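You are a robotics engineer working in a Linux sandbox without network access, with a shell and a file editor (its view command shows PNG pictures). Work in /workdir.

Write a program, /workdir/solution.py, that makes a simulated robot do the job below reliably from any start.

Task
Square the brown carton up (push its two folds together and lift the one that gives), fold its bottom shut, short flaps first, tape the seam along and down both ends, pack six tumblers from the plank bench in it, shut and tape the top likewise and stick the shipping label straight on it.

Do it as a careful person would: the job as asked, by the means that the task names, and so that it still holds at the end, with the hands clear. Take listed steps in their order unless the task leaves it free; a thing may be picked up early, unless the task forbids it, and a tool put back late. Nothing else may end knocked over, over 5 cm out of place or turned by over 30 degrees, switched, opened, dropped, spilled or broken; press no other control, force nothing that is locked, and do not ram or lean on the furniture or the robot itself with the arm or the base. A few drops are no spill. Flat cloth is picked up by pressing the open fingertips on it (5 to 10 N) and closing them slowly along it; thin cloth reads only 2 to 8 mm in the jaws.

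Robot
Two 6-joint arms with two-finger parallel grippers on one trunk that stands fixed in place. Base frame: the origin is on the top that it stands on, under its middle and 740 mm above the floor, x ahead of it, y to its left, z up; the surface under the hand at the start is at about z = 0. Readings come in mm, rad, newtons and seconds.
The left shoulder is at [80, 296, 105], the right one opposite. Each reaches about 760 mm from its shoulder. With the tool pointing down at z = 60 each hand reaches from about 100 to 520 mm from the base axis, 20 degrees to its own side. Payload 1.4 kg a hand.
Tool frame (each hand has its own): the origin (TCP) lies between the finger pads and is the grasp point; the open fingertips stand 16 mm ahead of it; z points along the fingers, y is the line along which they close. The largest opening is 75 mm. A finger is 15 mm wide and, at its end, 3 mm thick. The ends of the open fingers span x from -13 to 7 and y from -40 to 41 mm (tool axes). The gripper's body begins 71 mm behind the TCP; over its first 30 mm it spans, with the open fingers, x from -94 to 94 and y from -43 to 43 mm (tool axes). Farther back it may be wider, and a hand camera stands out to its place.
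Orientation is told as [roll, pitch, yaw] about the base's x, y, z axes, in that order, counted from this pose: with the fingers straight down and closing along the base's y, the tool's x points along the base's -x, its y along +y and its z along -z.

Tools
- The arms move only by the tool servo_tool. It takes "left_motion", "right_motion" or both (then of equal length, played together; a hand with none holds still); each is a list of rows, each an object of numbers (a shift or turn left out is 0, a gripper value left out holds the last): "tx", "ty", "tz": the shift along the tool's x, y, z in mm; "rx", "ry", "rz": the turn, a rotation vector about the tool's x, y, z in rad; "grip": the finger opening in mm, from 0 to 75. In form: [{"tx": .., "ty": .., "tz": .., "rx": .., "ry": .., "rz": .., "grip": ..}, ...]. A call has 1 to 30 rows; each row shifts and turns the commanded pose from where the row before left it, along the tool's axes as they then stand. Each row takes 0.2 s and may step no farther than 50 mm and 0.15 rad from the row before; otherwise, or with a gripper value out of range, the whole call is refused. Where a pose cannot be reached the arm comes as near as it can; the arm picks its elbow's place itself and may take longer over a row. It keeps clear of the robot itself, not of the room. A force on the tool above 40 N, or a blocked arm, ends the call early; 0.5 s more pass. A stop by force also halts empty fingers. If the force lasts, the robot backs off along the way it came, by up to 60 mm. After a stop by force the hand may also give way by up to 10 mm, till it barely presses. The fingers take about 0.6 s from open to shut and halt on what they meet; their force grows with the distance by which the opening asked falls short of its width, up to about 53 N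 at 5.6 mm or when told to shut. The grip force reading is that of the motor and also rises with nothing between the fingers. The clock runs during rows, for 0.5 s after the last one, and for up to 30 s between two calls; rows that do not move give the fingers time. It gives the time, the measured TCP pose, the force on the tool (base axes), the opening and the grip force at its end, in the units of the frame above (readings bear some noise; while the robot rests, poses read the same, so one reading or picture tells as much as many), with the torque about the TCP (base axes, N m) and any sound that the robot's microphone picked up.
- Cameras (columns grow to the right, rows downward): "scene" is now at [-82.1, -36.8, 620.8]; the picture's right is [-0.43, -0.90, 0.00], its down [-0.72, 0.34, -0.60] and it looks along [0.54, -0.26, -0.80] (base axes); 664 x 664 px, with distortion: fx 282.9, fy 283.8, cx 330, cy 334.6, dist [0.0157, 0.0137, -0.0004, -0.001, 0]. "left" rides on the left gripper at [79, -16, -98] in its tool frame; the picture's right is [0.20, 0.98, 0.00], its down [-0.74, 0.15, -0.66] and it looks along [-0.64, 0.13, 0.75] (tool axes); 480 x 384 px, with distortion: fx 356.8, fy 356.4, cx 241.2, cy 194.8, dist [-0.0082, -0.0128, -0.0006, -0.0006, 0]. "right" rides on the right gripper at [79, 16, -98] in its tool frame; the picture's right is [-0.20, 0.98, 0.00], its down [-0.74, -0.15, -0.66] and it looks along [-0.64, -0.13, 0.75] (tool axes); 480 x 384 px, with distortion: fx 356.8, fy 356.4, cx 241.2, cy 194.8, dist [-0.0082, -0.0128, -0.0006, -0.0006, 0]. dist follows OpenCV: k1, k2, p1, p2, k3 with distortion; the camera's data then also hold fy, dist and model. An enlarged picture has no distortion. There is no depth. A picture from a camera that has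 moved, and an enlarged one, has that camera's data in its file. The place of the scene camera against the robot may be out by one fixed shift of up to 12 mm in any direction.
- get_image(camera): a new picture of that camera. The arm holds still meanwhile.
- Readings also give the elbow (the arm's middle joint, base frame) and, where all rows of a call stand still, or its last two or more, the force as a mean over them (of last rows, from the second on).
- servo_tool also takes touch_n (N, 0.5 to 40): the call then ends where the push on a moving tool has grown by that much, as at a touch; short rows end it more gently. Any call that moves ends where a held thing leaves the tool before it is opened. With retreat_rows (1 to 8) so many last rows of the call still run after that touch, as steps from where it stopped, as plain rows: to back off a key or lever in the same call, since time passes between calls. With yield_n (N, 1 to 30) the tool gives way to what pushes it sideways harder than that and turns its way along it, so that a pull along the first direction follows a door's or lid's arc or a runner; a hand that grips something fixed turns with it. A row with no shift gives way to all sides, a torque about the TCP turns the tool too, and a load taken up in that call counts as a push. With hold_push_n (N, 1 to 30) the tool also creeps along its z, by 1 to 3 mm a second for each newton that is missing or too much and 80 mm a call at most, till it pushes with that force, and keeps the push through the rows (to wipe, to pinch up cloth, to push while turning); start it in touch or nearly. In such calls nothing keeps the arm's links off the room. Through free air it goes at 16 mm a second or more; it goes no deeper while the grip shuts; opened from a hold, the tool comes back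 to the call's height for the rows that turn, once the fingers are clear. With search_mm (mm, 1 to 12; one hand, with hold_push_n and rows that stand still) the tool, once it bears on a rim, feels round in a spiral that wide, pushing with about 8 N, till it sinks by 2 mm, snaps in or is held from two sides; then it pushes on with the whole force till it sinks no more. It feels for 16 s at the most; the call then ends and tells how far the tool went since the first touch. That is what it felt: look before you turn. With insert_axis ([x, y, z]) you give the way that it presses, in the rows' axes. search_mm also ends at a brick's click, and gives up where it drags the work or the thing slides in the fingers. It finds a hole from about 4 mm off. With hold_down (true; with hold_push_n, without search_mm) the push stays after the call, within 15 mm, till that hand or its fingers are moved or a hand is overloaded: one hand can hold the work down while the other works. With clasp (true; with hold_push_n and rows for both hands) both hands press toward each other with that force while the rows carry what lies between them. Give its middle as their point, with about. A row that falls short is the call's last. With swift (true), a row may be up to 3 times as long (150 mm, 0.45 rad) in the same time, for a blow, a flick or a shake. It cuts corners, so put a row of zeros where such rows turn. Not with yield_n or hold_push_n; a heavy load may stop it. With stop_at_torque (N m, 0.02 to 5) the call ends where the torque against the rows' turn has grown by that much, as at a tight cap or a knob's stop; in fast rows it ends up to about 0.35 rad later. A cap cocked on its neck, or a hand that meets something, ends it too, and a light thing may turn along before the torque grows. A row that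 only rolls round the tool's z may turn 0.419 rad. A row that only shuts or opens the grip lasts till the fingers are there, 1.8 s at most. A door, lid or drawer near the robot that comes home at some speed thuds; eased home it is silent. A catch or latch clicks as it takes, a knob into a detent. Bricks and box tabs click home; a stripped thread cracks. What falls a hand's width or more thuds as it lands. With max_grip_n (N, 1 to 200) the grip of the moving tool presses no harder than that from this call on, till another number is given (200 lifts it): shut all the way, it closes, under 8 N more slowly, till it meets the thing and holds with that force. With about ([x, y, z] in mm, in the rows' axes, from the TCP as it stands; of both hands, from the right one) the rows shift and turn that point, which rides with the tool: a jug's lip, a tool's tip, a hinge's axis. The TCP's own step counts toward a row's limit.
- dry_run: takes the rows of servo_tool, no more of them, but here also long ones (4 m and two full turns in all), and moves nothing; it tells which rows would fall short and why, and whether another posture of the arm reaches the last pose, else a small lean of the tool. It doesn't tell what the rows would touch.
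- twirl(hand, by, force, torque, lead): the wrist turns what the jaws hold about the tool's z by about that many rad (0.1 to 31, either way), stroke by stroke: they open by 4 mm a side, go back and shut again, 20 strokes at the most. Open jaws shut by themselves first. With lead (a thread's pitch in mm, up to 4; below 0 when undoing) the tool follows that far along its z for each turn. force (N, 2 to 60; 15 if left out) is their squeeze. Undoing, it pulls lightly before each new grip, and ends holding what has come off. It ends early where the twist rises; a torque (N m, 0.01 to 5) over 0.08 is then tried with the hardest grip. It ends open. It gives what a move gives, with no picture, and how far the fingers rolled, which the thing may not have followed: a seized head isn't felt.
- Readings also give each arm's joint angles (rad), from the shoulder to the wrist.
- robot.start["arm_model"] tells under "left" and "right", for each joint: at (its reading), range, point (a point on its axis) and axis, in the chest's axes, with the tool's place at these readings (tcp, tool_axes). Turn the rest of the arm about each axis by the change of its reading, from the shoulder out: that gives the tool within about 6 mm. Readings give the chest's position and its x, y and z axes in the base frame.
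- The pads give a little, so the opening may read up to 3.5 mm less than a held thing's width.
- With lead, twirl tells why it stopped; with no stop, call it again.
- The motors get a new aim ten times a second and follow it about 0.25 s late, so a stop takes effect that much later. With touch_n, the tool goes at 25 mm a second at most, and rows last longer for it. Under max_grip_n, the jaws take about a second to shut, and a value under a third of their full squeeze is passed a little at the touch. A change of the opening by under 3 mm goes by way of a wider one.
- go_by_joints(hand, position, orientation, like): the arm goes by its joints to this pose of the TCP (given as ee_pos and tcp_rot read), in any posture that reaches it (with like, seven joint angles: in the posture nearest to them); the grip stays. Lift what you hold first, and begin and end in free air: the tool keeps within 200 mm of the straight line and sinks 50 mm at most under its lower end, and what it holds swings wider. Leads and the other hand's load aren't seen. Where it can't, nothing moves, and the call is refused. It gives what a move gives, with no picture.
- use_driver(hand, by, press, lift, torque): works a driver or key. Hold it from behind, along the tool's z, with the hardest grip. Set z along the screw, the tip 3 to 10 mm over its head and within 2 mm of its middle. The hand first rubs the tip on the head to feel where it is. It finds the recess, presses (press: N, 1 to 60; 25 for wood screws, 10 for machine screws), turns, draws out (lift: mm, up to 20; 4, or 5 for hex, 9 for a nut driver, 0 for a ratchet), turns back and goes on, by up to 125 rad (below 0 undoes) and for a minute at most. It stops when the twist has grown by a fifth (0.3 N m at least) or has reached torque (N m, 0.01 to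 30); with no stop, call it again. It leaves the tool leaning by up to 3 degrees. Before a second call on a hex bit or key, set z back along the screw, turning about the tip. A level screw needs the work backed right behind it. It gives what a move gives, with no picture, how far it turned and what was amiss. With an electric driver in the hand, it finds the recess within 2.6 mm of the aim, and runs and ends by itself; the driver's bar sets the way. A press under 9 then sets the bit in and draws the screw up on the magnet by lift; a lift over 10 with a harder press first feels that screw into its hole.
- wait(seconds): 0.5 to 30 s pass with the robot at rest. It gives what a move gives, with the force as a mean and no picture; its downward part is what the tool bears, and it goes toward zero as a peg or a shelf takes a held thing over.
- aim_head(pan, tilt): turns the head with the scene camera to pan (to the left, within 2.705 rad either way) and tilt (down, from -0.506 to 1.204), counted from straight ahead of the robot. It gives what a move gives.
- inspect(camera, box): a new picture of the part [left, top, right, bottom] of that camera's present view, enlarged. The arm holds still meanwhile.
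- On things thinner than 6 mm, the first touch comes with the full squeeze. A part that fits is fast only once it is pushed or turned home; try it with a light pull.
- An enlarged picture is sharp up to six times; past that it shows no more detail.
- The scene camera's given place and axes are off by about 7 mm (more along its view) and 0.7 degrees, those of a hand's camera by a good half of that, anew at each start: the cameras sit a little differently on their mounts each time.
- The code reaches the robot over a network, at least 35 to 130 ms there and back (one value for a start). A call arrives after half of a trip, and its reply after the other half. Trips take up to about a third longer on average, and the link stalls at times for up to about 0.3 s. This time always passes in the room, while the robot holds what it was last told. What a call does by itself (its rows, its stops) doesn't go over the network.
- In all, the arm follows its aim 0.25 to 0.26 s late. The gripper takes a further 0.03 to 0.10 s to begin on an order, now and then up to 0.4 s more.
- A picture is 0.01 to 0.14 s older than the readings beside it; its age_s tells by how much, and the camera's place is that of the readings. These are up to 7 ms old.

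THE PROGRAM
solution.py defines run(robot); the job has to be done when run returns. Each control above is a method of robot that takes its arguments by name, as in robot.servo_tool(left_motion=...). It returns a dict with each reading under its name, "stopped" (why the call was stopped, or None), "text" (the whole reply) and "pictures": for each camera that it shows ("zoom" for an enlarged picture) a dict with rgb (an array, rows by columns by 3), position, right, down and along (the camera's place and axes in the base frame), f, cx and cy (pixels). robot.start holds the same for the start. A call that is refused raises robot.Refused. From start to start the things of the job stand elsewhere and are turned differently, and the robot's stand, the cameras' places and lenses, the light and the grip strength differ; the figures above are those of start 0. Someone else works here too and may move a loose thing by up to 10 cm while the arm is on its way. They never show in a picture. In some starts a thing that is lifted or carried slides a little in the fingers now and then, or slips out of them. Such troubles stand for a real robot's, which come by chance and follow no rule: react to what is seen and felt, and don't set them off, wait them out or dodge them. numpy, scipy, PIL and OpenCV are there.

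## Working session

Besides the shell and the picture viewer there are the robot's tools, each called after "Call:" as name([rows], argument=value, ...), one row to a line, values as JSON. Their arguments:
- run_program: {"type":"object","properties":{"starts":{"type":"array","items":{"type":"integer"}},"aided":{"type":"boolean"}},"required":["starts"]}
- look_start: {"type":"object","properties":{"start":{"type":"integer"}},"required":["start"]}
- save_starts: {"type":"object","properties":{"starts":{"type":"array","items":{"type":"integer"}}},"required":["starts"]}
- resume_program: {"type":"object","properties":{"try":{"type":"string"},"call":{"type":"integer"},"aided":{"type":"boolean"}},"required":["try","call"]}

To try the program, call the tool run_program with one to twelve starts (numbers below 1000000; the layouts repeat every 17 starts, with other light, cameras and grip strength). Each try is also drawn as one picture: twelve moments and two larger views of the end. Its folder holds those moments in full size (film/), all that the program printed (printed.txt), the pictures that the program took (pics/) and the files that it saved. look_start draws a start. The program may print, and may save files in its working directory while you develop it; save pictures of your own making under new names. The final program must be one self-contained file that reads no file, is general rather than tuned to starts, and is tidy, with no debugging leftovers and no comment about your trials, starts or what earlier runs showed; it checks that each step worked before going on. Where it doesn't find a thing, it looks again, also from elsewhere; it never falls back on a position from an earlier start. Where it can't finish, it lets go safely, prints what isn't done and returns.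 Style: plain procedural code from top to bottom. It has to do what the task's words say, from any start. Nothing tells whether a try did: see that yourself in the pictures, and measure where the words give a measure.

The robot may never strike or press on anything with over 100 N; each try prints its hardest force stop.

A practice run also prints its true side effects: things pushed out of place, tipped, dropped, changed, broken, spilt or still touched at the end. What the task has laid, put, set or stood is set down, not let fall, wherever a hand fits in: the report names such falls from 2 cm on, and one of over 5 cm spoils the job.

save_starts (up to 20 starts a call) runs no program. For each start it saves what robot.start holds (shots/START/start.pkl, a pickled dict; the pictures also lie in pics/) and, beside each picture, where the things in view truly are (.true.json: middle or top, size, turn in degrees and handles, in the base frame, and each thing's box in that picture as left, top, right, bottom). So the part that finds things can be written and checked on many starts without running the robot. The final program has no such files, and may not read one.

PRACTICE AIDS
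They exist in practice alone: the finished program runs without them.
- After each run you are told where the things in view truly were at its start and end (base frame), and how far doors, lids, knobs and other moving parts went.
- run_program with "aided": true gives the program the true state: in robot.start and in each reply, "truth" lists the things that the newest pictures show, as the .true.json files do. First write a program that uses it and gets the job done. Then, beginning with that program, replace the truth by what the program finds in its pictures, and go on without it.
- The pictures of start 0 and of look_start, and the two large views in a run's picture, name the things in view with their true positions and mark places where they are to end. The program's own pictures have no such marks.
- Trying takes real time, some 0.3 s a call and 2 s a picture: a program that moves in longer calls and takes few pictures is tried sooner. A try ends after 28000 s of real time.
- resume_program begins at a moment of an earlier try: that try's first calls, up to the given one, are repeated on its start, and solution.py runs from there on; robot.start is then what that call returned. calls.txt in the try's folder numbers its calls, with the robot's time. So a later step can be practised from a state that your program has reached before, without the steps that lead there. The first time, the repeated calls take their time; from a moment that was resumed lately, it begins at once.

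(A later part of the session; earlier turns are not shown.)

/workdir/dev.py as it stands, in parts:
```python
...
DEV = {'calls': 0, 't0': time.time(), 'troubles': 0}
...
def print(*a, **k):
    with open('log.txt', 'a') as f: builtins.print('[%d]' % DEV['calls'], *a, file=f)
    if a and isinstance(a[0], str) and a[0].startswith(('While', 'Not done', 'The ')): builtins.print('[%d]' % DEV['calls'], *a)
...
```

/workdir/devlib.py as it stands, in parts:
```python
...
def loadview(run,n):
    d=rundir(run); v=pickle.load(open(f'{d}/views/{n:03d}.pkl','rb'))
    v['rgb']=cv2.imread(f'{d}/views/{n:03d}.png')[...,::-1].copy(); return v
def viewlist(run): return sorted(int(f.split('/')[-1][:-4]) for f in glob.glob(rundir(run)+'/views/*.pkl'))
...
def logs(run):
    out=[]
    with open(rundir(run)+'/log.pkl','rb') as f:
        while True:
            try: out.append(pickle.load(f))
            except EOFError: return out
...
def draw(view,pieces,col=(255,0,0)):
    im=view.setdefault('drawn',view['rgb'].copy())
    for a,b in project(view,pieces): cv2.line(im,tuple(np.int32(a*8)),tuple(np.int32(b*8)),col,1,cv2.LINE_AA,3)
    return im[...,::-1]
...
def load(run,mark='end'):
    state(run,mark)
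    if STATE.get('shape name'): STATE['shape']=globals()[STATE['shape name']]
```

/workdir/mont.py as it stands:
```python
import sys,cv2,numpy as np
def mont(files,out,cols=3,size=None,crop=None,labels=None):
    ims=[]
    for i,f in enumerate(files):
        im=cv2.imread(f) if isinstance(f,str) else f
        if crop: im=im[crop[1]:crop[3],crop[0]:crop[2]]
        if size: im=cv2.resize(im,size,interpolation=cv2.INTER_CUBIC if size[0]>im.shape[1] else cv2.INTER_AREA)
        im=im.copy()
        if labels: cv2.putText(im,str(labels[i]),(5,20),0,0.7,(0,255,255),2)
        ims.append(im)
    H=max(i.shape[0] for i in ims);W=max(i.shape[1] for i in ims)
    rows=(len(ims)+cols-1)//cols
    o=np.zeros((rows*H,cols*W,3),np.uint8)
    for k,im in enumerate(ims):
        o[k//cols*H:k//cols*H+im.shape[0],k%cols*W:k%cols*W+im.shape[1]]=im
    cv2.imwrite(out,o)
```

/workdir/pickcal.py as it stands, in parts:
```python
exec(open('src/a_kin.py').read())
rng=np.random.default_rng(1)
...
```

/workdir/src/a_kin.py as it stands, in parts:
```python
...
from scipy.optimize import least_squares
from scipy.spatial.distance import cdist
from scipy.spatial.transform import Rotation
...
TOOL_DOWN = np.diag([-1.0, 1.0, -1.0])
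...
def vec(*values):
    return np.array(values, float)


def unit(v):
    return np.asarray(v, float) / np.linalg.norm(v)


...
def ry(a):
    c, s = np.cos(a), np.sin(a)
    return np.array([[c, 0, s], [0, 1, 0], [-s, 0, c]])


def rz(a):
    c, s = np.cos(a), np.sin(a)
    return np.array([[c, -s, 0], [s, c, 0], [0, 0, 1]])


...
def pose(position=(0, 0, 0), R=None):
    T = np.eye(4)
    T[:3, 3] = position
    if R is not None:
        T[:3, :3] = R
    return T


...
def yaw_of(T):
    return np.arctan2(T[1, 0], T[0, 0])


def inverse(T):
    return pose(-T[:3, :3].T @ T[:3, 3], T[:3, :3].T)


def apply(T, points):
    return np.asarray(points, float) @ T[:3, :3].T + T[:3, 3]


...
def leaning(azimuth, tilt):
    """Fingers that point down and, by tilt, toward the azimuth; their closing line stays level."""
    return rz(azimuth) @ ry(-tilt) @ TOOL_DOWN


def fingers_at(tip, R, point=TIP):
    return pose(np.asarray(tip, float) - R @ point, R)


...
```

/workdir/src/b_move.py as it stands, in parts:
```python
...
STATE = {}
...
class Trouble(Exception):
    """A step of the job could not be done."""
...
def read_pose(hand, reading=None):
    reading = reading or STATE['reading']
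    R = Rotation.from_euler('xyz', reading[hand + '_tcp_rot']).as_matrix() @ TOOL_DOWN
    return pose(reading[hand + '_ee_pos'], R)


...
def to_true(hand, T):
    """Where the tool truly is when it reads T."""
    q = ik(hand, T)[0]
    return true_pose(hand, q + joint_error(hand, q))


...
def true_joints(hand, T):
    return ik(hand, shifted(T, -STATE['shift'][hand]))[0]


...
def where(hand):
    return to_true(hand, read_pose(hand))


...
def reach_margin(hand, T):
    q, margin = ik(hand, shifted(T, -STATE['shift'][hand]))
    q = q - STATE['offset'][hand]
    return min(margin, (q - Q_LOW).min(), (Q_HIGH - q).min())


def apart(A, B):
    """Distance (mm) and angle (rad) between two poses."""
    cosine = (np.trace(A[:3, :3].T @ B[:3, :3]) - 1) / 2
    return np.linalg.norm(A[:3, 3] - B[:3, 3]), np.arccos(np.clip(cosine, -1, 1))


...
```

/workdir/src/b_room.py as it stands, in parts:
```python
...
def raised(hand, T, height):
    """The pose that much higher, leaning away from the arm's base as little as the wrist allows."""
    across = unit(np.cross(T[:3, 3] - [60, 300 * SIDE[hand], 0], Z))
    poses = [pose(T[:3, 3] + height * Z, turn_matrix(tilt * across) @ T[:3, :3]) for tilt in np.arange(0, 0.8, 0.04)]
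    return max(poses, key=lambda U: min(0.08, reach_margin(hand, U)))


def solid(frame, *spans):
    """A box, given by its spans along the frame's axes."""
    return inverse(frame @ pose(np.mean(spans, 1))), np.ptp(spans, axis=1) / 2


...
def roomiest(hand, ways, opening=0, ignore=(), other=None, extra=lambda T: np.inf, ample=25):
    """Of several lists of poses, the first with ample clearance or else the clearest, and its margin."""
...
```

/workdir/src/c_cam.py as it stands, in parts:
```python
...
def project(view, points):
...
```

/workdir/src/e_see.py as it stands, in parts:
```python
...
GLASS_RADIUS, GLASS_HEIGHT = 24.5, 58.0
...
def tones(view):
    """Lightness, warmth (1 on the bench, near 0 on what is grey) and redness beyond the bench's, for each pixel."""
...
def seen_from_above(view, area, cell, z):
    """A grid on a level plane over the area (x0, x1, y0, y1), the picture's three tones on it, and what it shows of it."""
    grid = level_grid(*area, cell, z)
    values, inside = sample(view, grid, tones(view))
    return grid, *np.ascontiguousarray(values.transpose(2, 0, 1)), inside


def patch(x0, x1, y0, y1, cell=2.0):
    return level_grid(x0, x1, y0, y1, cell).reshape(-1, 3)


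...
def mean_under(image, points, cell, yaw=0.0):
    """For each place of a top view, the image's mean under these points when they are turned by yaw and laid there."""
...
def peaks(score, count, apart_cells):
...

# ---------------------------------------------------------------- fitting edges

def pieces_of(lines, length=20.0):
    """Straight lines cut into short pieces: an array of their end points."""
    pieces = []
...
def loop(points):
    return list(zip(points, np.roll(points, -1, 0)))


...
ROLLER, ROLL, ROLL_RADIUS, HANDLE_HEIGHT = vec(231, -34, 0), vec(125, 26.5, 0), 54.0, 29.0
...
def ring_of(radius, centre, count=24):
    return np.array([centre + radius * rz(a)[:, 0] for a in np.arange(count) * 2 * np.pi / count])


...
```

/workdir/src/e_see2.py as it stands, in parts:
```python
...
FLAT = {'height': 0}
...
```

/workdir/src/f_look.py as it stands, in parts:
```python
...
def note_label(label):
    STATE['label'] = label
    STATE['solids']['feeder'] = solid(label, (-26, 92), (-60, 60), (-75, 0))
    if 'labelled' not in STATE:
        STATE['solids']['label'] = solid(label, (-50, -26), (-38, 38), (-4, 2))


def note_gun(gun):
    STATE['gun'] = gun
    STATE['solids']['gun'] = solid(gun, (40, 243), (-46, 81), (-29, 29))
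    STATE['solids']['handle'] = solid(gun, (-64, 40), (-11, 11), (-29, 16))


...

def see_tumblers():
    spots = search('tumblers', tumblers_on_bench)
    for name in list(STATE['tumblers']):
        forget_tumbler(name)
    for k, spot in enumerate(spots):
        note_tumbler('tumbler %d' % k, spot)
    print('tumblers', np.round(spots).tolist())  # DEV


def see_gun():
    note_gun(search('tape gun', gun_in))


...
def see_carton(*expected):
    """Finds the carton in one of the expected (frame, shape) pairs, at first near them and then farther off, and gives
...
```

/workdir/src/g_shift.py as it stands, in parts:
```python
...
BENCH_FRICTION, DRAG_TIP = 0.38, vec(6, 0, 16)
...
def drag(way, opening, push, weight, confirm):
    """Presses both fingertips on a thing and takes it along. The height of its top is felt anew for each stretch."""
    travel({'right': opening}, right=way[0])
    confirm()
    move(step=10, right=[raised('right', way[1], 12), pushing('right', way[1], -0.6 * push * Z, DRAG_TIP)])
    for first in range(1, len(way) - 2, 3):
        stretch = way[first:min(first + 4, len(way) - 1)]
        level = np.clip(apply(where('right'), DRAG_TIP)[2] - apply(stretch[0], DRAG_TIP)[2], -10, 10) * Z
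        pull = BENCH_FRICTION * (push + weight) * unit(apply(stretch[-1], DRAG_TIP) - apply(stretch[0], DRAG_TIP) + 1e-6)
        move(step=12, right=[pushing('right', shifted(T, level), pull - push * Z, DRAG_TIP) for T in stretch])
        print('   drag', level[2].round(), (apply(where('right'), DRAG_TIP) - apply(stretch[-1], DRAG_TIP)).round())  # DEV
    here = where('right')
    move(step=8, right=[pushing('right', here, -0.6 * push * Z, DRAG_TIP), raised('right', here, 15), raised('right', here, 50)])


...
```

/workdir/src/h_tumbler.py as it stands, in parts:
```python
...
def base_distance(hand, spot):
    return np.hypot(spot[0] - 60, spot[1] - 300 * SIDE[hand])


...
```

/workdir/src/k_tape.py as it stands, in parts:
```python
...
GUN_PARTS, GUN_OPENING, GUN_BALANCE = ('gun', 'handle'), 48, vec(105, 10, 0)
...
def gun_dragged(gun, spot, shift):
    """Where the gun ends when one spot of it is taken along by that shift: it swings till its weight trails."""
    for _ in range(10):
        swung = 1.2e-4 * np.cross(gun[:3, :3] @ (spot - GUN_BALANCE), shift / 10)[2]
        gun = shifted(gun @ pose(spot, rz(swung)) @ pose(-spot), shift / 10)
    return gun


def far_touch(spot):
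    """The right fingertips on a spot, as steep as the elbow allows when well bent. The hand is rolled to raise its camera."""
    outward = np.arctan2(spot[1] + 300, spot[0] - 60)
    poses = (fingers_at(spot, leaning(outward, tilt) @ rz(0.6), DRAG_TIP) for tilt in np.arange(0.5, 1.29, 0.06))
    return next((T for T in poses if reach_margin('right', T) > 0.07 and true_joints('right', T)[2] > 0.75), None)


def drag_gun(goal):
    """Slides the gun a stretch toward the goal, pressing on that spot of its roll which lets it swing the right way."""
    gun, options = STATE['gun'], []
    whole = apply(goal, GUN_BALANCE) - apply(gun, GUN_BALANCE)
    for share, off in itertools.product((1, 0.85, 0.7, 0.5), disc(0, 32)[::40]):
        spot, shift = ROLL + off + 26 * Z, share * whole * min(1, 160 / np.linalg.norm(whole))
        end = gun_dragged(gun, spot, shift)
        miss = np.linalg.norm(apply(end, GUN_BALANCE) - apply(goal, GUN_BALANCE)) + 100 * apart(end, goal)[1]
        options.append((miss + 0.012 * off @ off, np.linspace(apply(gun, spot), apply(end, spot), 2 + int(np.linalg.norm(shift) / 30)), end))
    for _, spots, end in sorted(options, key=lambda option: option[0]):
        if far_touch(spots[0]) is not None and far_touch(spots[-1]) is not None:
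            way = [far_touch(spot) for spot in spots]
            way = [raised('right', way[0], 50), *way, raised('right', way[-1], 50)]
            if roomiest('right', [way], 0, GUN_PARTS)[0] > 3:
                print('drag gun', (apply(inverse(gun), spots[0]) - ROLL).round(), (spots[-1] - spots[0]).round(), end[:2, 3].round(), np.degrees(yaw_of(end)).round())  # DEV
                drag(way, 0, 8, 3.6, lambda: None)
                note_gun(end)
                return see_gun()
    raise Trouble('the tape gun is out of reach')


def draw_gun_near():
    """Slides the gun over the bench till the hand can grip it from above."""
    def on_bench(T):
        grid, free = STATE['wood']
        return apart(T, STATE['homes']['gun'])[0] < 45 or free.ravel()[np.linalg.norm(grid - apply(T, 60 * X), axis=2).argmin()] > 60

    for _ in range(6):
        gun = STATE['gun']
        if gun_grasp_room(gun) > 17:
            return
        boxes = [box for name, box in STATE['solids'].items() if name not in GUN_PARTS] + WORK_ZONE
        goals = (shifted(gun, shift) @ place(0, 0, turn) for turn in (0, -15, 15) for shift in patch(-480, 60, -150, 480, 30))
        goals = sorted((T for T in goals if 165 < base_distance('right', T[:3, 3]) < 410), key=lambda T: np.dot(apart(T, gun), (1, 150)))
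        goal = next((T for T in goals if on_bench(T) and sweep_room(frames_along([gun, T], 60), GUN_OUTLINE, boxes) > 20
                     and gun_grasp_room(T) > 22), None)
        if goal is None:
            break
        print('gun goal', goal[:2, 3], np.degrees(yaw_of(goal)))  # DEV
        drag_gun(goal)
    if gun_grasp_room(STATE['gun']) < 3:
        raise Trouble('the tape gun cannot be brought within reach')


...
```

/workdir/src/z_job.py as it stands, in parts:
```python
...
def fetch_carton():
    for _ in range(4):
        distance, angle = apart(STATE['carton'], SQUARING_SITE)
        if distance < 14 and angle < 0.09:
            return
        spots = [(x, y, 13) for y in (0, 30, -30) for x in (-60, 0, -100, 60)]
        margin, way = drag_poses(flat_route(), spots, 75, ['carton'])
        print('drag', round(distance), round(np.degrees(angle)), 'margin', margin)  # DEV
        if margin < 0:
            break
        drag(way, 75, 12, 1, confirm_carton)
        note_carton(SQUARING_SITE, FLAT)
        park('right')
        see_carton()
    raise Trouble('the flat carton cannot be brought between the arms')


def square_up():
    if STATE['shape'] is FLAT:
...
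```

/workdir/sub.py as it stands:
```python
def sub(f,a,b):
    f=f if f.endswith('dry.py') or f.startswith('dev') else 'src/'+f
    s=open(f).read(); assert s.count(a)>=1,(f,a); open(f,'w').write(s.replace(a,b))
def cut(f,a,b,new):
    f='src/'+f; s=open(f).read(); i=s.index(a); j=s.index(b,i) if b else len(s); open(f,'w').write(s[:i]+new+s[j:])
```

```bash
cd /workdir; for s in 12 6 0; do echo "## $s"; awk '/MARK square_up/{f=1} f' runs/085_start$s/log.txt | grep -v -E "C=|L=|Lb=" | cut -c1-150; done; echo; sed -n 1,40p runs/085_start7/log.txt | cut -c1-220
```

```text
## 12
[162] MARK square_up clock 302.2 real 360 cpu 57
[164] gun [ 614.82 -787.43] 32.8 0.55 [ 681. -724.] []
[164] gun goal [ 344.82 -577.43] 32.83340425168787
[164] drag gun [-28.   6.  26.] [-126.   98.    0.] [ 488. -689.] 33.0
[167]    drag -10.0 [-25.  14. -65.]
[168]    drag -10.0 [-45.  27. -63.]
[169]    tight way right 23 [-11, 59]
[172] gun [ 615.67 -787.46] 32.0 0.6 [ 682. -725.] []
[172] gun goal [ 345.67 -577.46] 31.995156284094975
[172] drag gun [-28.   6.  26.] [-126.   98.    0.] [ 490. -689.] 32.0
[175]    drag -10.0 [-25.  14. -66.]
[176]    drag -10.0 [-46.  28. -63.]
[177]    tight way right 23 [-10, 59]
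[180] gun [ 616.21 -790.62] 31.9 0.53 [ 683. -728.] []
[180] gun goal [ 346.21 -580.62] 31.948669386771456
[180] drag gun [-28.   6.  26.] [-126.   98.    0.] [ 490. -693.] 32.0
[183]    drag -10.0 [-25.  14. -65.]
[184]    drag -10.0 [-46.  30. -63.]
[185]    tight way right 20 [-9, 59]
[188] gun [ 619.46 -793.93] 31.9 0.47 [ 686. -731.] []
[188] gun goal [ 349.46 -583.93] 31.91844095933016
[188] drag gun [-28.   6.  26.] [-126.   98.    0.] [ 493. -696.] 32.0
[191]    drag -10.0 [-26.  15. -66.]
[192]    drag -10.0 [-40.  21. -63.]
[193]    tight way right 24 [-13, 59]
[196] gun [ 622.17 -794.91] 31.8 0.58 [ 689. -732.] []
[196] gun goal [ 352.17 -584.91] 31.823591533063897
[196] drag gun [-28.   6.  26.] [-126.   98.    0.] [ 496. -697.] 32.0
[199]    drag -10.0 [-23.  12. -66.]
[200]    drag -10.0 [-39.  19. -63.]
[201]    tight way right 23 [-13, 59]
[204] gun [ 623.97 -797.57] 31.9 0.58 [ 691. -735.] []
[204] gun goal [ 323.97 -587.57] 31.922675317331354
[204] drag gun [-27.  13.  26.] [-131.   92.    0.] [ 500. -710.] 36.0
[207]    drag -10.0 [-27.  13. -66.]
[208]    drag -10.0 [-39.  20. -63.]
[209]    tight way right 25 [-12, 59]
[212] gun [ 625.85 -801.86] 31.4 0.53 [ 693. -740.] []
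[212] While gun: the tape gun cannot be brought within reach
[212]  ['g', 'take_gun', 'draw_gun_near']
[212] MARK trouble1 clock 453.8 real 512 cpu 77
[219]    carton [194.  36.] -87.1 [0.94 0.94 0.  ]
[223] gun [ 627.01 -800.74] 31.8 0.64 [ 694. -738.] []
[223] gun goal [ 327.01 -590.74] 31.790532327101612
[223] drag gun [-27.  13.  26.] [-131.   92.    0.] [ 503. -714.] 36.0
[226]    drag -10.0 [-24.  14. -65.]
[227]    drag -10.0 [-41.  24. -64.]
[228]    tight way right 21 [-8, 59]
[231] gun [ 628.11 -804.17] 31.0 0.57 [ 696. -742.] []
[231] gun goal [ 328.11 -594.17] 30.950815933549624
[231] drag gun [-25.  19.  26.] [-131.   92.    0.] [ 510. -720.] 39.0
[234]    drag -10.0 [-25.  13. -66.]
[235]    drag -10.0 [-42.  23. -64.]
[236]    tight way right 16 [-1, 59]
[239] gun [ 629.63 -806.85] 30.6 0.57 [ 698. -746.] []
[239] gun goal [ 359.63 -566.85] 30.556894451851065
[239] While gun: the tape gun is out of reach
[239]  ['g', 'take_gun', 'draw_gun_near', 'drag_gun']
[239] MARK trouble2 clock 511.9 real 580 cpu 89
[241] MARK end clock 511.9 real 584 cpu 89
## 6
[190] MARK square_up clock 353.3 real 434 cpu 68
[192] gun [ 562.77 -604.7 ] 41.1 0.83 [ 619. -532.] []
[192] gun goal [ 382.77 -544.7 ] 41.127425953094665
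[192] drag gun [-19. -19.  26.] [-152.   51.    0.] [ 410. -554.] 41.0
[195]    drag -8.0 [ -0.   2. -10.]
[196]    drag -10.0 [-1.  2. -9.]
[200] gun [ 408.49 -544.79] 31.8 0.92 [ 476. -482.] []
[202] confirm gun 1.0 [ 4.6 -0.7  0. ] 0.5
[215] MARK gun clock 407.9 real 499 cpu 75
[217] gun [ 410.78 -545.29] 31.8 0.87 [ 478. -483.] []
[217] gun from home 163.0651611820372 8.564213317068203
[217] drag gun [-19. -19.  26.] [131. -41.   0.] [ 543. -588.] 33.0
[220]    drag -7.0 [ 9. -6. -9.]
[221]    drag -9.0 [  6.  -5. -10.]
[225] gun [ 563.05 -605.5 ] 40.0 0.81 [ 620. -534.] []
[225] gun from home 1.8009525238129651 0.43003459194261595
[225] MARK end clock 428.4 real 526 cpu 80
## 0
[175] MARK square_up clock 318.5 real 375 cpu 61
[177] gun [ 584.45 -709.29] 44.5 0.51 [ 636. -633.] []
[177] gun goal [ 314.45 -619.29] 29.54574282759315
[177] drag gun [-29.  -5.  26.] [-154.   43.    0.] [ 427. -665.] 43.0
[180]    drag -10.0 [ -3.   3. -16.]
[181]    drag -10.0 [-52.  27. -59.]
[182]    tight way right 26 [-10, 59]
[185] gun [ 525.38 -695.12] 37.4 0.62 [ 586. -626.] []
[185] gun goal [ 285.38 -635.12] 37.354437089996225
[185] drag gun [-16. -20.  26.] [-155.   39.    0.] [ 372. -658.] 38.0
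[188]    drag -10.0 [ -7.   3. -13.]
[189]    drag -10.0 [ -5.   2. -10.]
[193] gun [ 371.75 -654.64] 30.4 0.85 [ 440. -594.] []
[195] confirm gun 1.0 [ 4.2 -0.6  0. ] 0.4
[209] MARK gun clock 398.8 real 459 cpu 71
[209] MARK end clock 398.8 real 459 cpu 71

[49] calibration 20 0.47 1.4
[49] calibration 20 0.45 1.4
[49] MARK calibrate clock 69.7 real 114 cpu 30
[64] tumblers [[366.0, -219.0], [252.0, -219.0], [309.0, -162.0], [424.0, -277.0], [309.0, -277.0], [493.0, -411.0]]
[66] gun [ 631.2  -825.86] 46.4 0.79 [ 680. -748.] []
[66] MARK survey clock 69.7 real 168 cpu 43
[66] route 21.981 19
[66] relocate right 0 [ 480. -200.]
[68] take right [ 493. -411.] [-0.8  2.4]
[71] While making room: the fingers have missed a tumbler
[71]  ['make_room', 'clear_tumblers', '<genexpr>', 'relocate', 'take_tumbler']
[71] MARK trouble1 clock 123.2 real 176 cpu 44
[73]        C=([365,-514,2.0],-52,0) Fb=0 Ft=0 K=178 Kt=0 L=2 Lb=0 Lt=0
[84] tumblers [[366.0, -219.0], [252.0, -219.0], [424.0, -277.0], [309.0, -162.0], [309.0, -277.0], [472.0, -356.0]]
[86] route 21.981 19
[86] relocate right 0 [ 480. -200.]
[88] take right [ 472. -356.] [-1.2  2.4]
[91] While making room: the fingers have missed a tumbler
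[91]  ['make_room', 'clear_tumblers', '<genexpr>', 'relocate', 'take_tumbler']
[91] MARK trouble2 clock 151.9 real 217 cpu 52
[93]        C=([365,-514,2.0],-52,0) Fb=0 Ft=0 K=178 Kt=0 L=2 Lb=0 Lt=0
[93] MARK end clock 151.9 real 219 cpu 52
```

```bash
cd /workdir; python3 - <<'E'
from devlib import *
r='085_start7'; load(r,'trouble1')
for n,cmd,rd in logs(r):
    if 67<=n<=71 or 87<=n<=91: print(n, to_true('right',read_pose('right',rd))[:3,3].round(), to_true('right',cmd['right'])[:3,3].round(), np.degrees(yaw_of(cmd['right']@pose(R=TOOL_DOWN))).round(), rd['right_finger_gap'], rd['right_grip_force'], np.round(rd['right_force']))
print(STATE['label'][:3,3], np.degrees(yaw_of(STATE['label'])), STATE['shift'], STATE['offset'])
ims=[]
for c in (68,72,88,92):
    v=loadview(r,c); im=v['rgb'][...,::-1]
    print(c,[(t['centre']) for t in v['truth'] if 'tumbler' in t['name'] and t['centre'][0]>440])
    if v['name']=='scene':
        uv=project(v,vec(490,-380,50)).astype(int); im=im[uv[1]-50:uv[1]+50,uv[0]-62:uv[0]+63]
    ims.append(cv2.resize(im,(480,384),interpolation=cv2.INTER_CUBIC))
cv2.imwrite('v/a.png',np.vstack([np.hstack(ims[:2]),np.hstack(ims[2:])]))
r='085_start12'; load(r,'trouble1')
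for n,cmd,rd in logs(r):
    if 165<=n<=168: T=to_true('right',read_pose('right',rd)); print(n, apply(T,DRAG_TIP).round(), apply(to_true('right',cmd['right']),DRAG_TIP).round(), np.arccos(-T[2,2]).round(2), np.round(rd['right_force']), rd['right_joint angles'])
E
grep -n "relocate\|take" runs/084_start7/log.txt | head -4
```

```text
67 [ 493. -408.  116.] [ 493. -411.  114.] -117.0 68.1 0.0 [-3.  2. -1.]
69 [ 491. -407.   53.] [ 492. -409.   49.] -117.0 68.1 0.0 [-5.  1.  0.]
70 [ 491. -408.   50.] [ 492. -409.   49.] -117.0 0.0 42.1 [ 0. -0.  1.]
71 [ 491. -408.   50.] [ 492. -409.   49.] -117.0 67.6 0.0 [-0.  0.  0.]
87 [ 471. -357.  115.] [ 472. -356.  114.] -110.0 67.6 0.0 [-8.  3. -4.]
89 [ 470. -355.   84.] [ 470. -354.   49.] -110.0 67.6 0.0 [-0. -2. 15.]
90 [ 490. -367.   85.] [ 470. -354.   49.] -110.0 0.0 1.9 [-3. -2. 10.]
91 [ 463. -358.   84.] [ 470. -354.   49.] -110.0 67.7 0.1 [-5. -2. 14.]
[ 539.69 -340.06   75.  ] 44.70929639364077 {'left': array([ 2.5 , -1.96, -1.54]), 'right': array([-2.31,  2.56, -3.04])} {'left': array([-0.  , -0.01,  0.  ,  0.01, -0.  , -0.  ]), 'right': array([ 0.  , -0.02, -0.  , -0.01,  0.01, -0.04])}
68 [[488.0, -395.0, 29.0]]
72 [[473.0, -353.0, 29.0]]
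88 [[473.0, -353.0, 29.0]]
92 [[473.0, -353.0, 29.0]]
165 [ 678. -707.  112.] [ 679. -708.  105.] 1.23 [-6.  4.  0.] [-0.644, 1.084, 0.0, 0.646, 0.127, 1.522, 0.592]
166 [ 674. -705.   41.] [ 659. -695.  -10.] 1.18 [-8.  5.  4.] [-0.644, 1.122, 0.0, 0.805, -0.017, 1.524, 0.59]
167 [ 590. -644.  -10.] [ 562. -619.  -43.] 0.7 [ 9. -8.  2.] [-0.641, 1.0, 0.0, 0.897, 0.497, 1.539, 0.559]
168 [ 508. -582.   -8.] [ 502. -575.  -12.] 0.31 [-9.  6. -2.] [-0.632, 0.923, 0.0, 0.906, 0.949, 1.559, 0.539]
8:[66] relocate right 0 [ 480. -200.]
9:[68] take right [ 494. -411.] [-1.6  2.9]
10:[75] relocate right 0 [ 420. -120.]
11:[77] take right [ 425. -276.] [-2.5  3.3]
```

View /workdir/v/a.png

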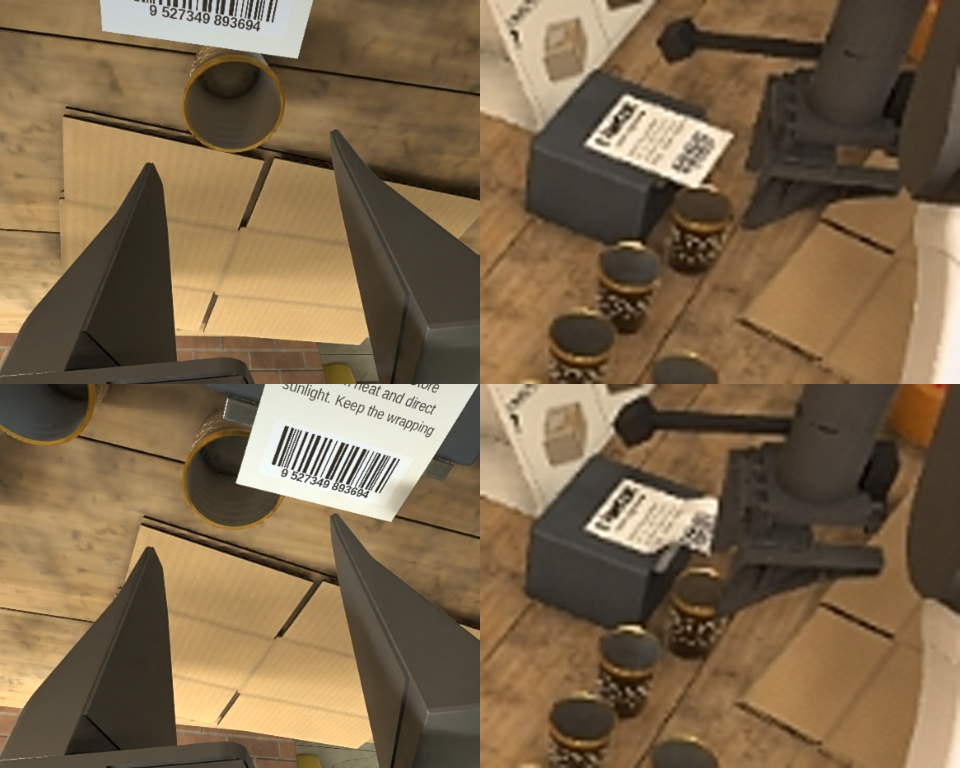

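```bash
cd /workdir; cat > t.py <<'E'
from sub import sub, cut
cut('k_tape.py','def far_touch(spot):','def draw_gun_near():','''def far_touch(spot):
    """The right fingertips on a spot, as steep as the reach allows. A straight elbow would spoil the force reading."""
    outward = np.arctan2(spot[1] + 300, spot[0] - 60)
    poses = [fingers_at(spot, leaning(outward, tilt), DRAG_TIP) for tilt in np.arange(0.3, 1.18, 0.03)]
    return next((T for bend in (1.0, 0.8, 0.65, 0.55) for T in poses
                 if reach_margin('right', T) > 0.07 and true_joints('right', T)[2] > bend), None)


def drag_gun(goal):
    """Slides the gun a stretch toward the goal, pressing on that spot of its roll which lets it swing the right way."""
    gun, options = STATE['gun'], []
    whole = apply(goal, GUN_BALANCE) - apply(gun, GUN_BALANCE)
    safest = 6 * unit((ROLL - apply(inverse(gun), (60, -300, 0))) * [1, 1, 0])
    for share, off in itertools.product((1, 0.85, 0.7, 0.5), patch(-42, 42, -42, 42, 6)):
        spot, shift = ROLL + off + 26 * Z, share * whole * min(1, 160 / np.linalg.norm(whole))
        if np.linalg.norm(off) < 42:
            end = gun_dragged(gun, spot, shift)
            miss = np.linalg.norm(apply(end, GUN_BALANCE) - apply(goal, GUN_BALANCE)) + 100 * apart(end, goal)[1]
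            spots = np.linspace(apply(gun, spot), apply(end, spot), 2 + int(np.linalg.norm(shift) / 30))
            options.append((miss + (np.linalg.norm(off - safest) / 15) ** 4, spots, end))
    for _, spots, end in sorted(options, key=lambda option: option[0]):
        if far_touch(max(spots, key=lambda spot: base_distance('right', spot))) is not None:
            way = [far_touch(spot) for spot in spots]
            way = [raised('right', way[0], 50), *way, raised('right', way[-1], 50)]
            if roomiest('right', [way], 0, GUN_PARTS)[0] > 2:
                print('drag gun', (apply(inverse(gun), spots[0]) - ROLL).round(), (spots[-1] - spots[0]).round(), end[:2, 3].round(), np.degrees(yaw_of(end)).round(), [round(np.arccos(-T[2, 2]), 2) for T in way])  # DEV
                drag(way, 0, 8, 3.6, lambda: None)
                note_gun(end)
                return see_gun()
    raise Trouble('the tape gun is out of reach')


''')
sub('g_shift.py',"""        print('   drag', level[2]""","""        if apply(where('right'), DRAG_TIP)[2] < apply(stretch[-1], DRAG_TIP)[2] - 35:
            print('   slid off')  # DEV
            break
        print('   drag', level[2]""")
sub('z_job.py',"""        else:
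            see_carton()
        if STATE['shape'] is FLAT:
            see_tumblers()
""","""            see_tumblers()
        else:
            see_carton()
""")
sub('f_look.py',"solid(label, (-50, -26), (-38, 38), (-4, 2))","solid(label, (-50, -26), (-38, 38), (-75, 2))")
E
python3 t.py; grep -n "'label'" src/l_label.py src/g_shift.py | cut -c1-200; LAST=return_gun ./dd 7 12 2>&1 | grep -E "gun|TROUBLE|layout|Error|tape_bottom" | cut -c1-200; python3 - <<'E'
from devlib import *
r='084_start10'; load(r,'trouble2')
for c in viewlist(r):
    if 113<c<140:
        v=loadview(r,c); t=[t for t in v['truth'] if 'tumbler' in t['name'] and abs(t['centre'][0]-289)<20]
        if t: print(c,v['name'],t[0]); 
v=loadview(r,114); a=v['rgb'][...,::-1]; uv=project(v,vec(289,56,25)).astype(int); a=cv2.resize(a[uv[1]-50:uv[1]+50,uv[0]-50:uv[0]+50],(450,450),interpolation=cv2.INTER_CUBIC)
best=min((c for c in viewlist(r) if 124<c<140),key=lambda c:np.linalg.norm(project(loadview(r,c),vec(289,56,25))-332))
v=loadview(r,best); b=v['rgb'][...,::-1]; print(best,b.shape); uv=np.clip(project(v,vec(289,56,25)).astype(int),150,b.shape[0]-150); b=cv2.resize(b[uv[1]-150:uv[1]+150,uv[0]-150:uv[0]+150],(450,450),interpolation=cv2.INTER_CUBIC)
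cv2.imwrite('v/a.png',np.hstack([a,b]))
E
```

```text
src/l_label.py:33:    label, here, best = STATE['label'], STATE['carton'], (-np.inf,)
src/l_label.py:45:            picking, pick = roomiest(hand, ways, 30, ['label', 'feeder'], ample=limit)
src/l_label.py:64:    label = STATE['label']
src/l_label.py:78:    STATE['holding'][hand] = ('label', None, None)
src/l_label.py:81:    snap([STATE['label'][:3, 3] + s * vec(100, 100, 50) for s in (1, -1)])  # DEV
src/l_label.py:83:    del STATE['solids']['label']
src/g_shift.py:118:    start, end = (T @ pose((41, 0, -LABEL_HEIGHT)) for T in (STATE['label'], goal))
src/g_shift.py:119:    plans = {h: carry_poses(h, start, end, vec(0, 60 * SIDE[h], 35), FEEDER_GRIPS[h], ['feeder', 'label', *ignore], 1.1) for h in SIDE}
src/g_shift.py:125:    label, best = STATE['label'], (-np.inf, None)
gun goal [ 357.6  -581.75] 45.6
drag gun [-24.  18.  26.] [-120.  106.    0.] [ 505. -714.] 44.0 [np.float64(1.25), np.float64(1.17), np.float64(1.11), np.float64(1.08), np.float64(0.96), np.float64(0.87), np.float64(0.75), np.float
gun goal [ 354.6 -564.1] 43.7
drag gun [-18.  -6.  26.] [-113.  113.    0.] [ 395. -603.] 46.0 [np.float64(0.75), np.float64(0.75), np.float64(0.66), np.float64(0.57), np.float64(0.48), np.float64(0.39), np.float64(0.3), np.float6
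== tape_bottom cpu 7 sim 154 
gun from home 319.8 0.3
drag gun [-18.  -6.  26.] [ 117. -110.    0.] [ 508. -710.] 43.0 [np.float64(0.3), np.float64(0.3), np.float64(0.3), np.float64(0.39), np.float64(0.48), np.float64(0.57), np.float64(0.66), np.float64(
gun from home 163.9 2.3
drag gun [-24.   6.  26.] [ 108. -101.    0.] [ 621. -814.] 46.0 [np.float64(0.72), np.float64(0.72), np.float64(0.81), np.float64(0.93), np.float64(1.05), np.float64(1.11), np.float64(1.17), np.float
gun from home 12.5 0.9
== return_gun cpu 1 sim 35 
gun goal [ 345.96 -577.07] 32.6
drag gun [-30.  12.  26.] [-126.   98.    0.] [ 490. -689.] 33.0 [np.float64(1.21), np.float64(1.17), np.float64(1.11), np.float64(1.08), np.float64(0.96), np.float64(0.84), np.float64(0.75), np.float
gun goal [ 339.82 -598.95] 32.7
drag gun [-18. -18.  26.] [-137.   82.    0.] [ 354. -609.] 34.0 [np.float64(0.78), np.float64(0.78), np.float64(0.69), np.float64(0.6), np.float64(0.48), np.float64(0.39), np.float64(0.3), np.float64
== tape_bottom cpu 8 sim 156 
gun from home 320.0 1.4
drag gun [-18. -18.  26.] [132. -90.   0.] [ 485. -696.] 33.0 [np.float64(0.3), np.float64(0.3), np.float64(0.3), np.float64(0.39), np.float64(0.48), np.float64(0.6), np.float64(0.69), np.float64(0.78
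gun from home 159.5 0.0
drag gun [-24.   0.  26.] [122. -83.   0.] [ 603. -775.] 29.0 [np.float64(0.72), np.float64(0.72), np.float64(0.81), np.float64(0.93), np.float64(1.05), np.float64(1.11), np.float64(1.17), np.float64(
gun from home 18.1 3.3
== return_gun cpu 2 sim 35 
114 scene {'name': 'tumbler', 'centre': [288.0, 55.0, 24.0], 'size': [49.0, 47.0, 58.0], 'yaw': -91.0, 'tilt': 82, 'foot_top_z': [-8.0, 56.0]}
115 scene {'name': 'tumbler', 'centre': [289.0, 56.0, 22.0], 'size': [49.0, 47.0, 58.0], 'yaw': -74.0, 'tilt': 86, 'foot_top_z': [-7.0, 52.0]}
124 scene {'name': 'tumbler', 'centre': [289.0, 56.0, 22.0], 'size': [49.0, 47.0, 58.0], 'yaw': -71.0, 'tilt': 87, 'foot_top_z': [-8.0, 53.0]}
125 scene {'name': 'tumbler', 'centre': [289.0, 56.0, 22.0], 'size': [49.0, 47.0, 58.0], 'yaw': -71.0, 'tilt': 87, 'foot_top_z': [-8.0, 53.0]}
126 scene {'name': 'tumbler', 'centre': [289.0, 56.0, 22.0], 'size': [49.0, 47.0, 58.0], 'yaw': -71.0, 'tilt': 87, 'foot_top_z': [-8.0, 53.0]}
127 scene {'name': 'tumbler', 'centre': [289.0, 56.0, 22.0], 'size': [49.0, 47.0, 58.0], 'yaw': -71.0, 'tilt': 87, 'foot_top_z': [-8.0, 53.0]}
128 scene {'name': 'tumbler', 'centre': [289.0, 56.0, 22.0], 'size': [49.0, 47.0, 58.0], 'yaw': -71.0, 'tilt': 87, 'foot_top_z': [-8.0, 53.0]}
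129 scene {'name': 'tumbler', 'centre': [289.0, 56.0, 22.0], 'size': [49.0, 47.0, 58.0], 'yaw': -71.0, 'tilt': 87, 'foot_top_z': [-8.0, 53.0]}
130 scene {'name': 'tumbler', 'centre': [289.0, 56.0, 22.0], 'size': [49.0, 47.0, 58.0], 'yaw': -71.0, 'tilt': 87, 'foot_top_z': [-8.0, 53.0]}
131 scene {'name': 'tumbler', 'centre': [289.0, 56.0, 22.0], 'size': [49.0, 47.0, 58.0], 'yaw': -71.0, 'tilt': 87, 'foot_top_z': [-8.0, 53.0]}
132 scene {'name': 'tumbler', 'centre': [289.0, 56.0, 22.0], 'size': [49.0, 47.0, 58.0], 'yaw': -71.0, 'tilt': 87, 'foot_top_z': [-8.0, 53.0]}
133 scene {'name': 'tumbler', 'centre': [289.0, 56.0, 22.0], 'size': [49.0, 47.0, 58.0], 'yaw': -71.0, 'tilt': 87, 'foot_top_z': [-8.0, 53.0]}
134 scene {'name': 'tumbler', 'centre': [289.0, 56.0, 22.0], 'size': [49.0, 47.0, 58.0], 'yaw': -71.0, 'tilt': 87, 'foot_top_z': [-8.0, 53.0]}
135 scene {'name': 'tumbler', 'centre': [289.0, 56.0, 22.0], 'size': [49.0, 47.0, 58.0], 'yaw': -71.0, 'tilt': 87, 'foot_top_z': [-8.0, 53.0]}
136 scene {'name': 'tumbler', 'centre': [289.0, 56.0, 22.0], 'size': [49.0, 47.0, 58.0], 'yaw': -71.0, 'tilt': 87, 'foot_top_z': [-8.0, 53.0]}
137 scene {'name': 'tumbler', 'centre': [289.0, 56.0, 22.0], 'size': [49.0, 47.0, 58.0], 'yaw': -71.0, 'tilt': 87, 'foot_top_z': [-8.0, 53.0]}
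138 scene {'name': 'tumbler', 'centre': [289.0, 56.0, 22.0], 'size': [49.0, 47.0, 58.0], 'yaw': -71.0, 'tilt': 87, 'foot_top_z': [-8.0, 53.0]}
126 (664, 664, 3)
```

View /workdir/v/a.png

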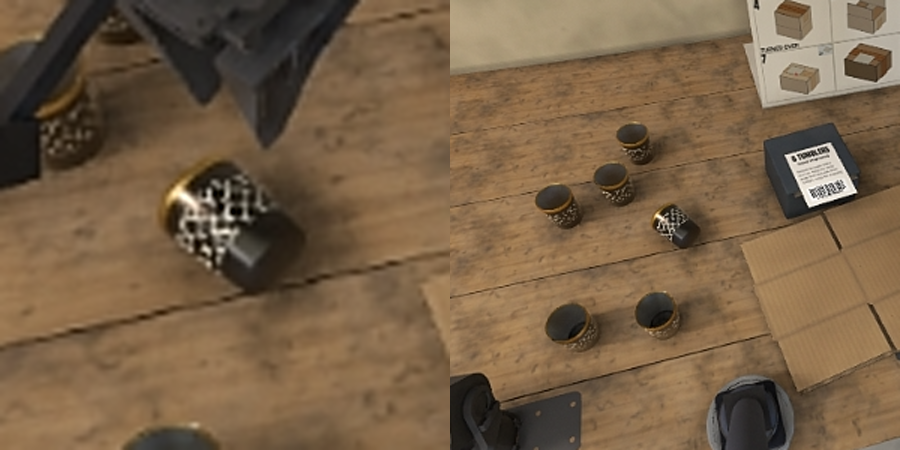

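```bash
cd /workdir; cat > t.py <<'E'
from sub import sub, cut
sub('e_see.py','''

# ---------------------------------------------------------------- fitting edges
''','''

def tumbler_outline(count):
    """Points on the edge of a tumbler's foot, then on its rim."""
    return np.vstack([ring_of(17.5, 0 * Z, count), ring_of(GLASS_RADIUS, GLASS_HEIGHT * Z, count)])


def tumbler_shapes(view, middle, span, turns):
    """How well a tumbler, turned in each of these ways, explains what is grey and gold near a place, and its best pose
    among them."""
    (x, y), sight = middle[:2], unit(view['T'][:3, 3] - middle)
    grid, _, warmth, _, inside = seen_from_above(view, (x - span - 50, x + span + 50, y - span - 50, y + span + 50), 2.0, middle[2])
    grey, gold = inside & (warmth < 0.7), inside & (warmth > 1.35)
    around, best = patch(-64, 64, -64, 64, 3), (-np.inf, None)
    for R in turns:
        points = (tumbler_outline(24) - GLASS_HEIGHT / 2 * Z) @ R.T
        flat = points - np.outer(points[:, 2], sight / sight[2])
        sides = ConvexHull(flat[:, :2]).equations
        out = (around[:, :2] @ sides[:, :2].T + sides[:, 2]).max(1)
        rim = flat[24:][(points[24:] - points[24:].mean(0)) @ sight > 0] - 2 * (R[:, 2] - R[2, 2] * sight / sight[2])
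        scores = (mean_under(grey, around[out < -3], 2) - mean_under(grey, around[(out > 2) & (out < 8)], 2)
                  + 0.5 * mean_under(cv2.dilate(np.uint8(gold), np.ones((2, 2))), rim, 2))[25:-25, 25:-25]
        at = peaks(scores, 1, 0)[0]
        best = max(best, (scores[at], pose(grid[25:, 25:][at] - GLASS_HEIGHT / 2 * R[:, 2], R)), key=lambda option: option[0])
    return best


def fallen_in(view, spot, span):
    """The pose of a tumbler that lies on its side near a spot, or None."""
    for reach, step in ((span, 15), (12, 5)):
        turns = [rz(yaw) @ ry(1.48) for yaw in np.radians(np.arange(0, 360, step))]
        score, frame = tumbler_shapes(view, vec(*spot[:2], 21), reach, turns)
        spot = apply(frame, GLASS_HEIGHT / 2 * Z)
    standing = tumbler_shapes(view, vec(*spot[:2], GLASS_HEIGHT / 2), 24, [np.eye(3)])[0]
    print('fallen', spot.round(), np.degrees(np.arctan2(frame[1, 2], frame[0, 2])).round(), round(score, 2), round(standing, 2))  # DEV
    return frame if score > max(0.95, standing + 0.05) else None


# ---------------------------------------------------------------- fitting edges
''')
sub('a_kin.py',"from scipy.spatial.distance","from scipy.spatial import ConvexHull\nfrom scipy.spatial.distance")
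E
python3 t.py; python3 - <<'E'
from devlib import *
import time
r='084_start10'; load(r,'trouble2'); ims=[]
for c in range(124,139):
    v=loadview(r,c); uv=project(v,vec(289,56,25))
    if (uv>40).all() and (uv<620).all():
        t=time.time(); f=fallen_in(v,vec(300,40),130); print(c,v['K'][0,0],time.time()-t)
        for s in STATE['tumblers'].values():
            u=project(v,s)
            if (u>40).all() and (u<620).all(): fallen_in(v,s,14)
        if f is not None:
            P=apply(f,tumbler_outline(24)); im=draw(v,np.array(loop(P[:24])+loop(P[24:])),(0,255,0)); u=uv.astype(int); w=int(v['K'][0,0]/14)
            ims.append(cv2.resize(im[max(0,u[1]-w):u[1]+w,max(0,u[0]-w):u[0]+w],(300,300),interpolation=cv2.INTER_CUBIC))
            tn=tones(v)[max(0,u[1]-w):u[1]+w,max(0,u[0]-w):u[0]+w,1]; ims.append(cv2.resize(np.uint8(np.dstack([tn<0.7,tn*0,tn>1.35])*255),(300,300)))
cv2.imwrite('v/a.png',np.hstack(ims[:4]))
E
```

```text
fallen [288.  56.  21.] 35.0 1.16 0.91
124 298.7 0.4887557029724121
fallen [165. 105.  21.] -75.0 0.81 0.94
fallen [176. 218.  21.] -45.0 0.77 0.76
fallen [397. 142.  21.] -160.0 0.51 0.59
fallen [474. 105.  21.] -165.0 0.51 0.6
fallen [372. 229.  21.] -155.0 0.58 0.72
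fallen [290.  54.  21.] 40.0 1.12 0.9
126 298.7 0.5685756206512451
fallen [165. 105.  21.] -75.0 0.81 0.94
fallen [176. 218.  21.] -45.0 0.78 0.79
fallen [397. 142.  21.] -160.0 0.5 0.58
fallen [474. 105.  21.] -160.0 0.5 0.6
fallen [372. 229.  21.] -155.0 0.59 0.71
fallen [290.  56.  21.] 35.0 1.31 0.86
127 985.5 0.4495506286621094
fallen [161. 103.  21.] -35.0 1.0 1.22
fallen [170. 196.  21.] 55.0 0.93 1.17
fallen [391. 140.  21.] 15.0 0.79 0.84
fallen [468. 103.  21.] 10.0 0.86 0.89
fallen [368. 225.  21.] 25.0 0.75 0.82
fallen [290.  56.  21.] 35.0 1.27 0.87
131 761.0 0.6196455955505371
fallen [167.  95.  21.] 105.0 0.97 1.19
fallen [182. 208.  21.] 120.0 0.95 1.13
fallen [391. 140.  21.] 25.0 0.65 0.83
fallen [470. 101.  21.] 25.0 0.53 0.9
fallen [368. 225.  21.] 25.0 0.63 0.85
fallen [290.  56.  21.] 35.0 1.21 0.88
133 495.4 0.49264025688171387
fallen [165. 107.  21.] -55.0 0.85 1.15
fallen [186. 206.  21.] 130.0 0.91 0.93
fallen [405. 158.  21.] -45.0 0.51 0.72
fallen [476. 111.  21.] 175.0 0.5 0.73
fallen [386. 241.  21.] -75.0 0.48 0.52
```

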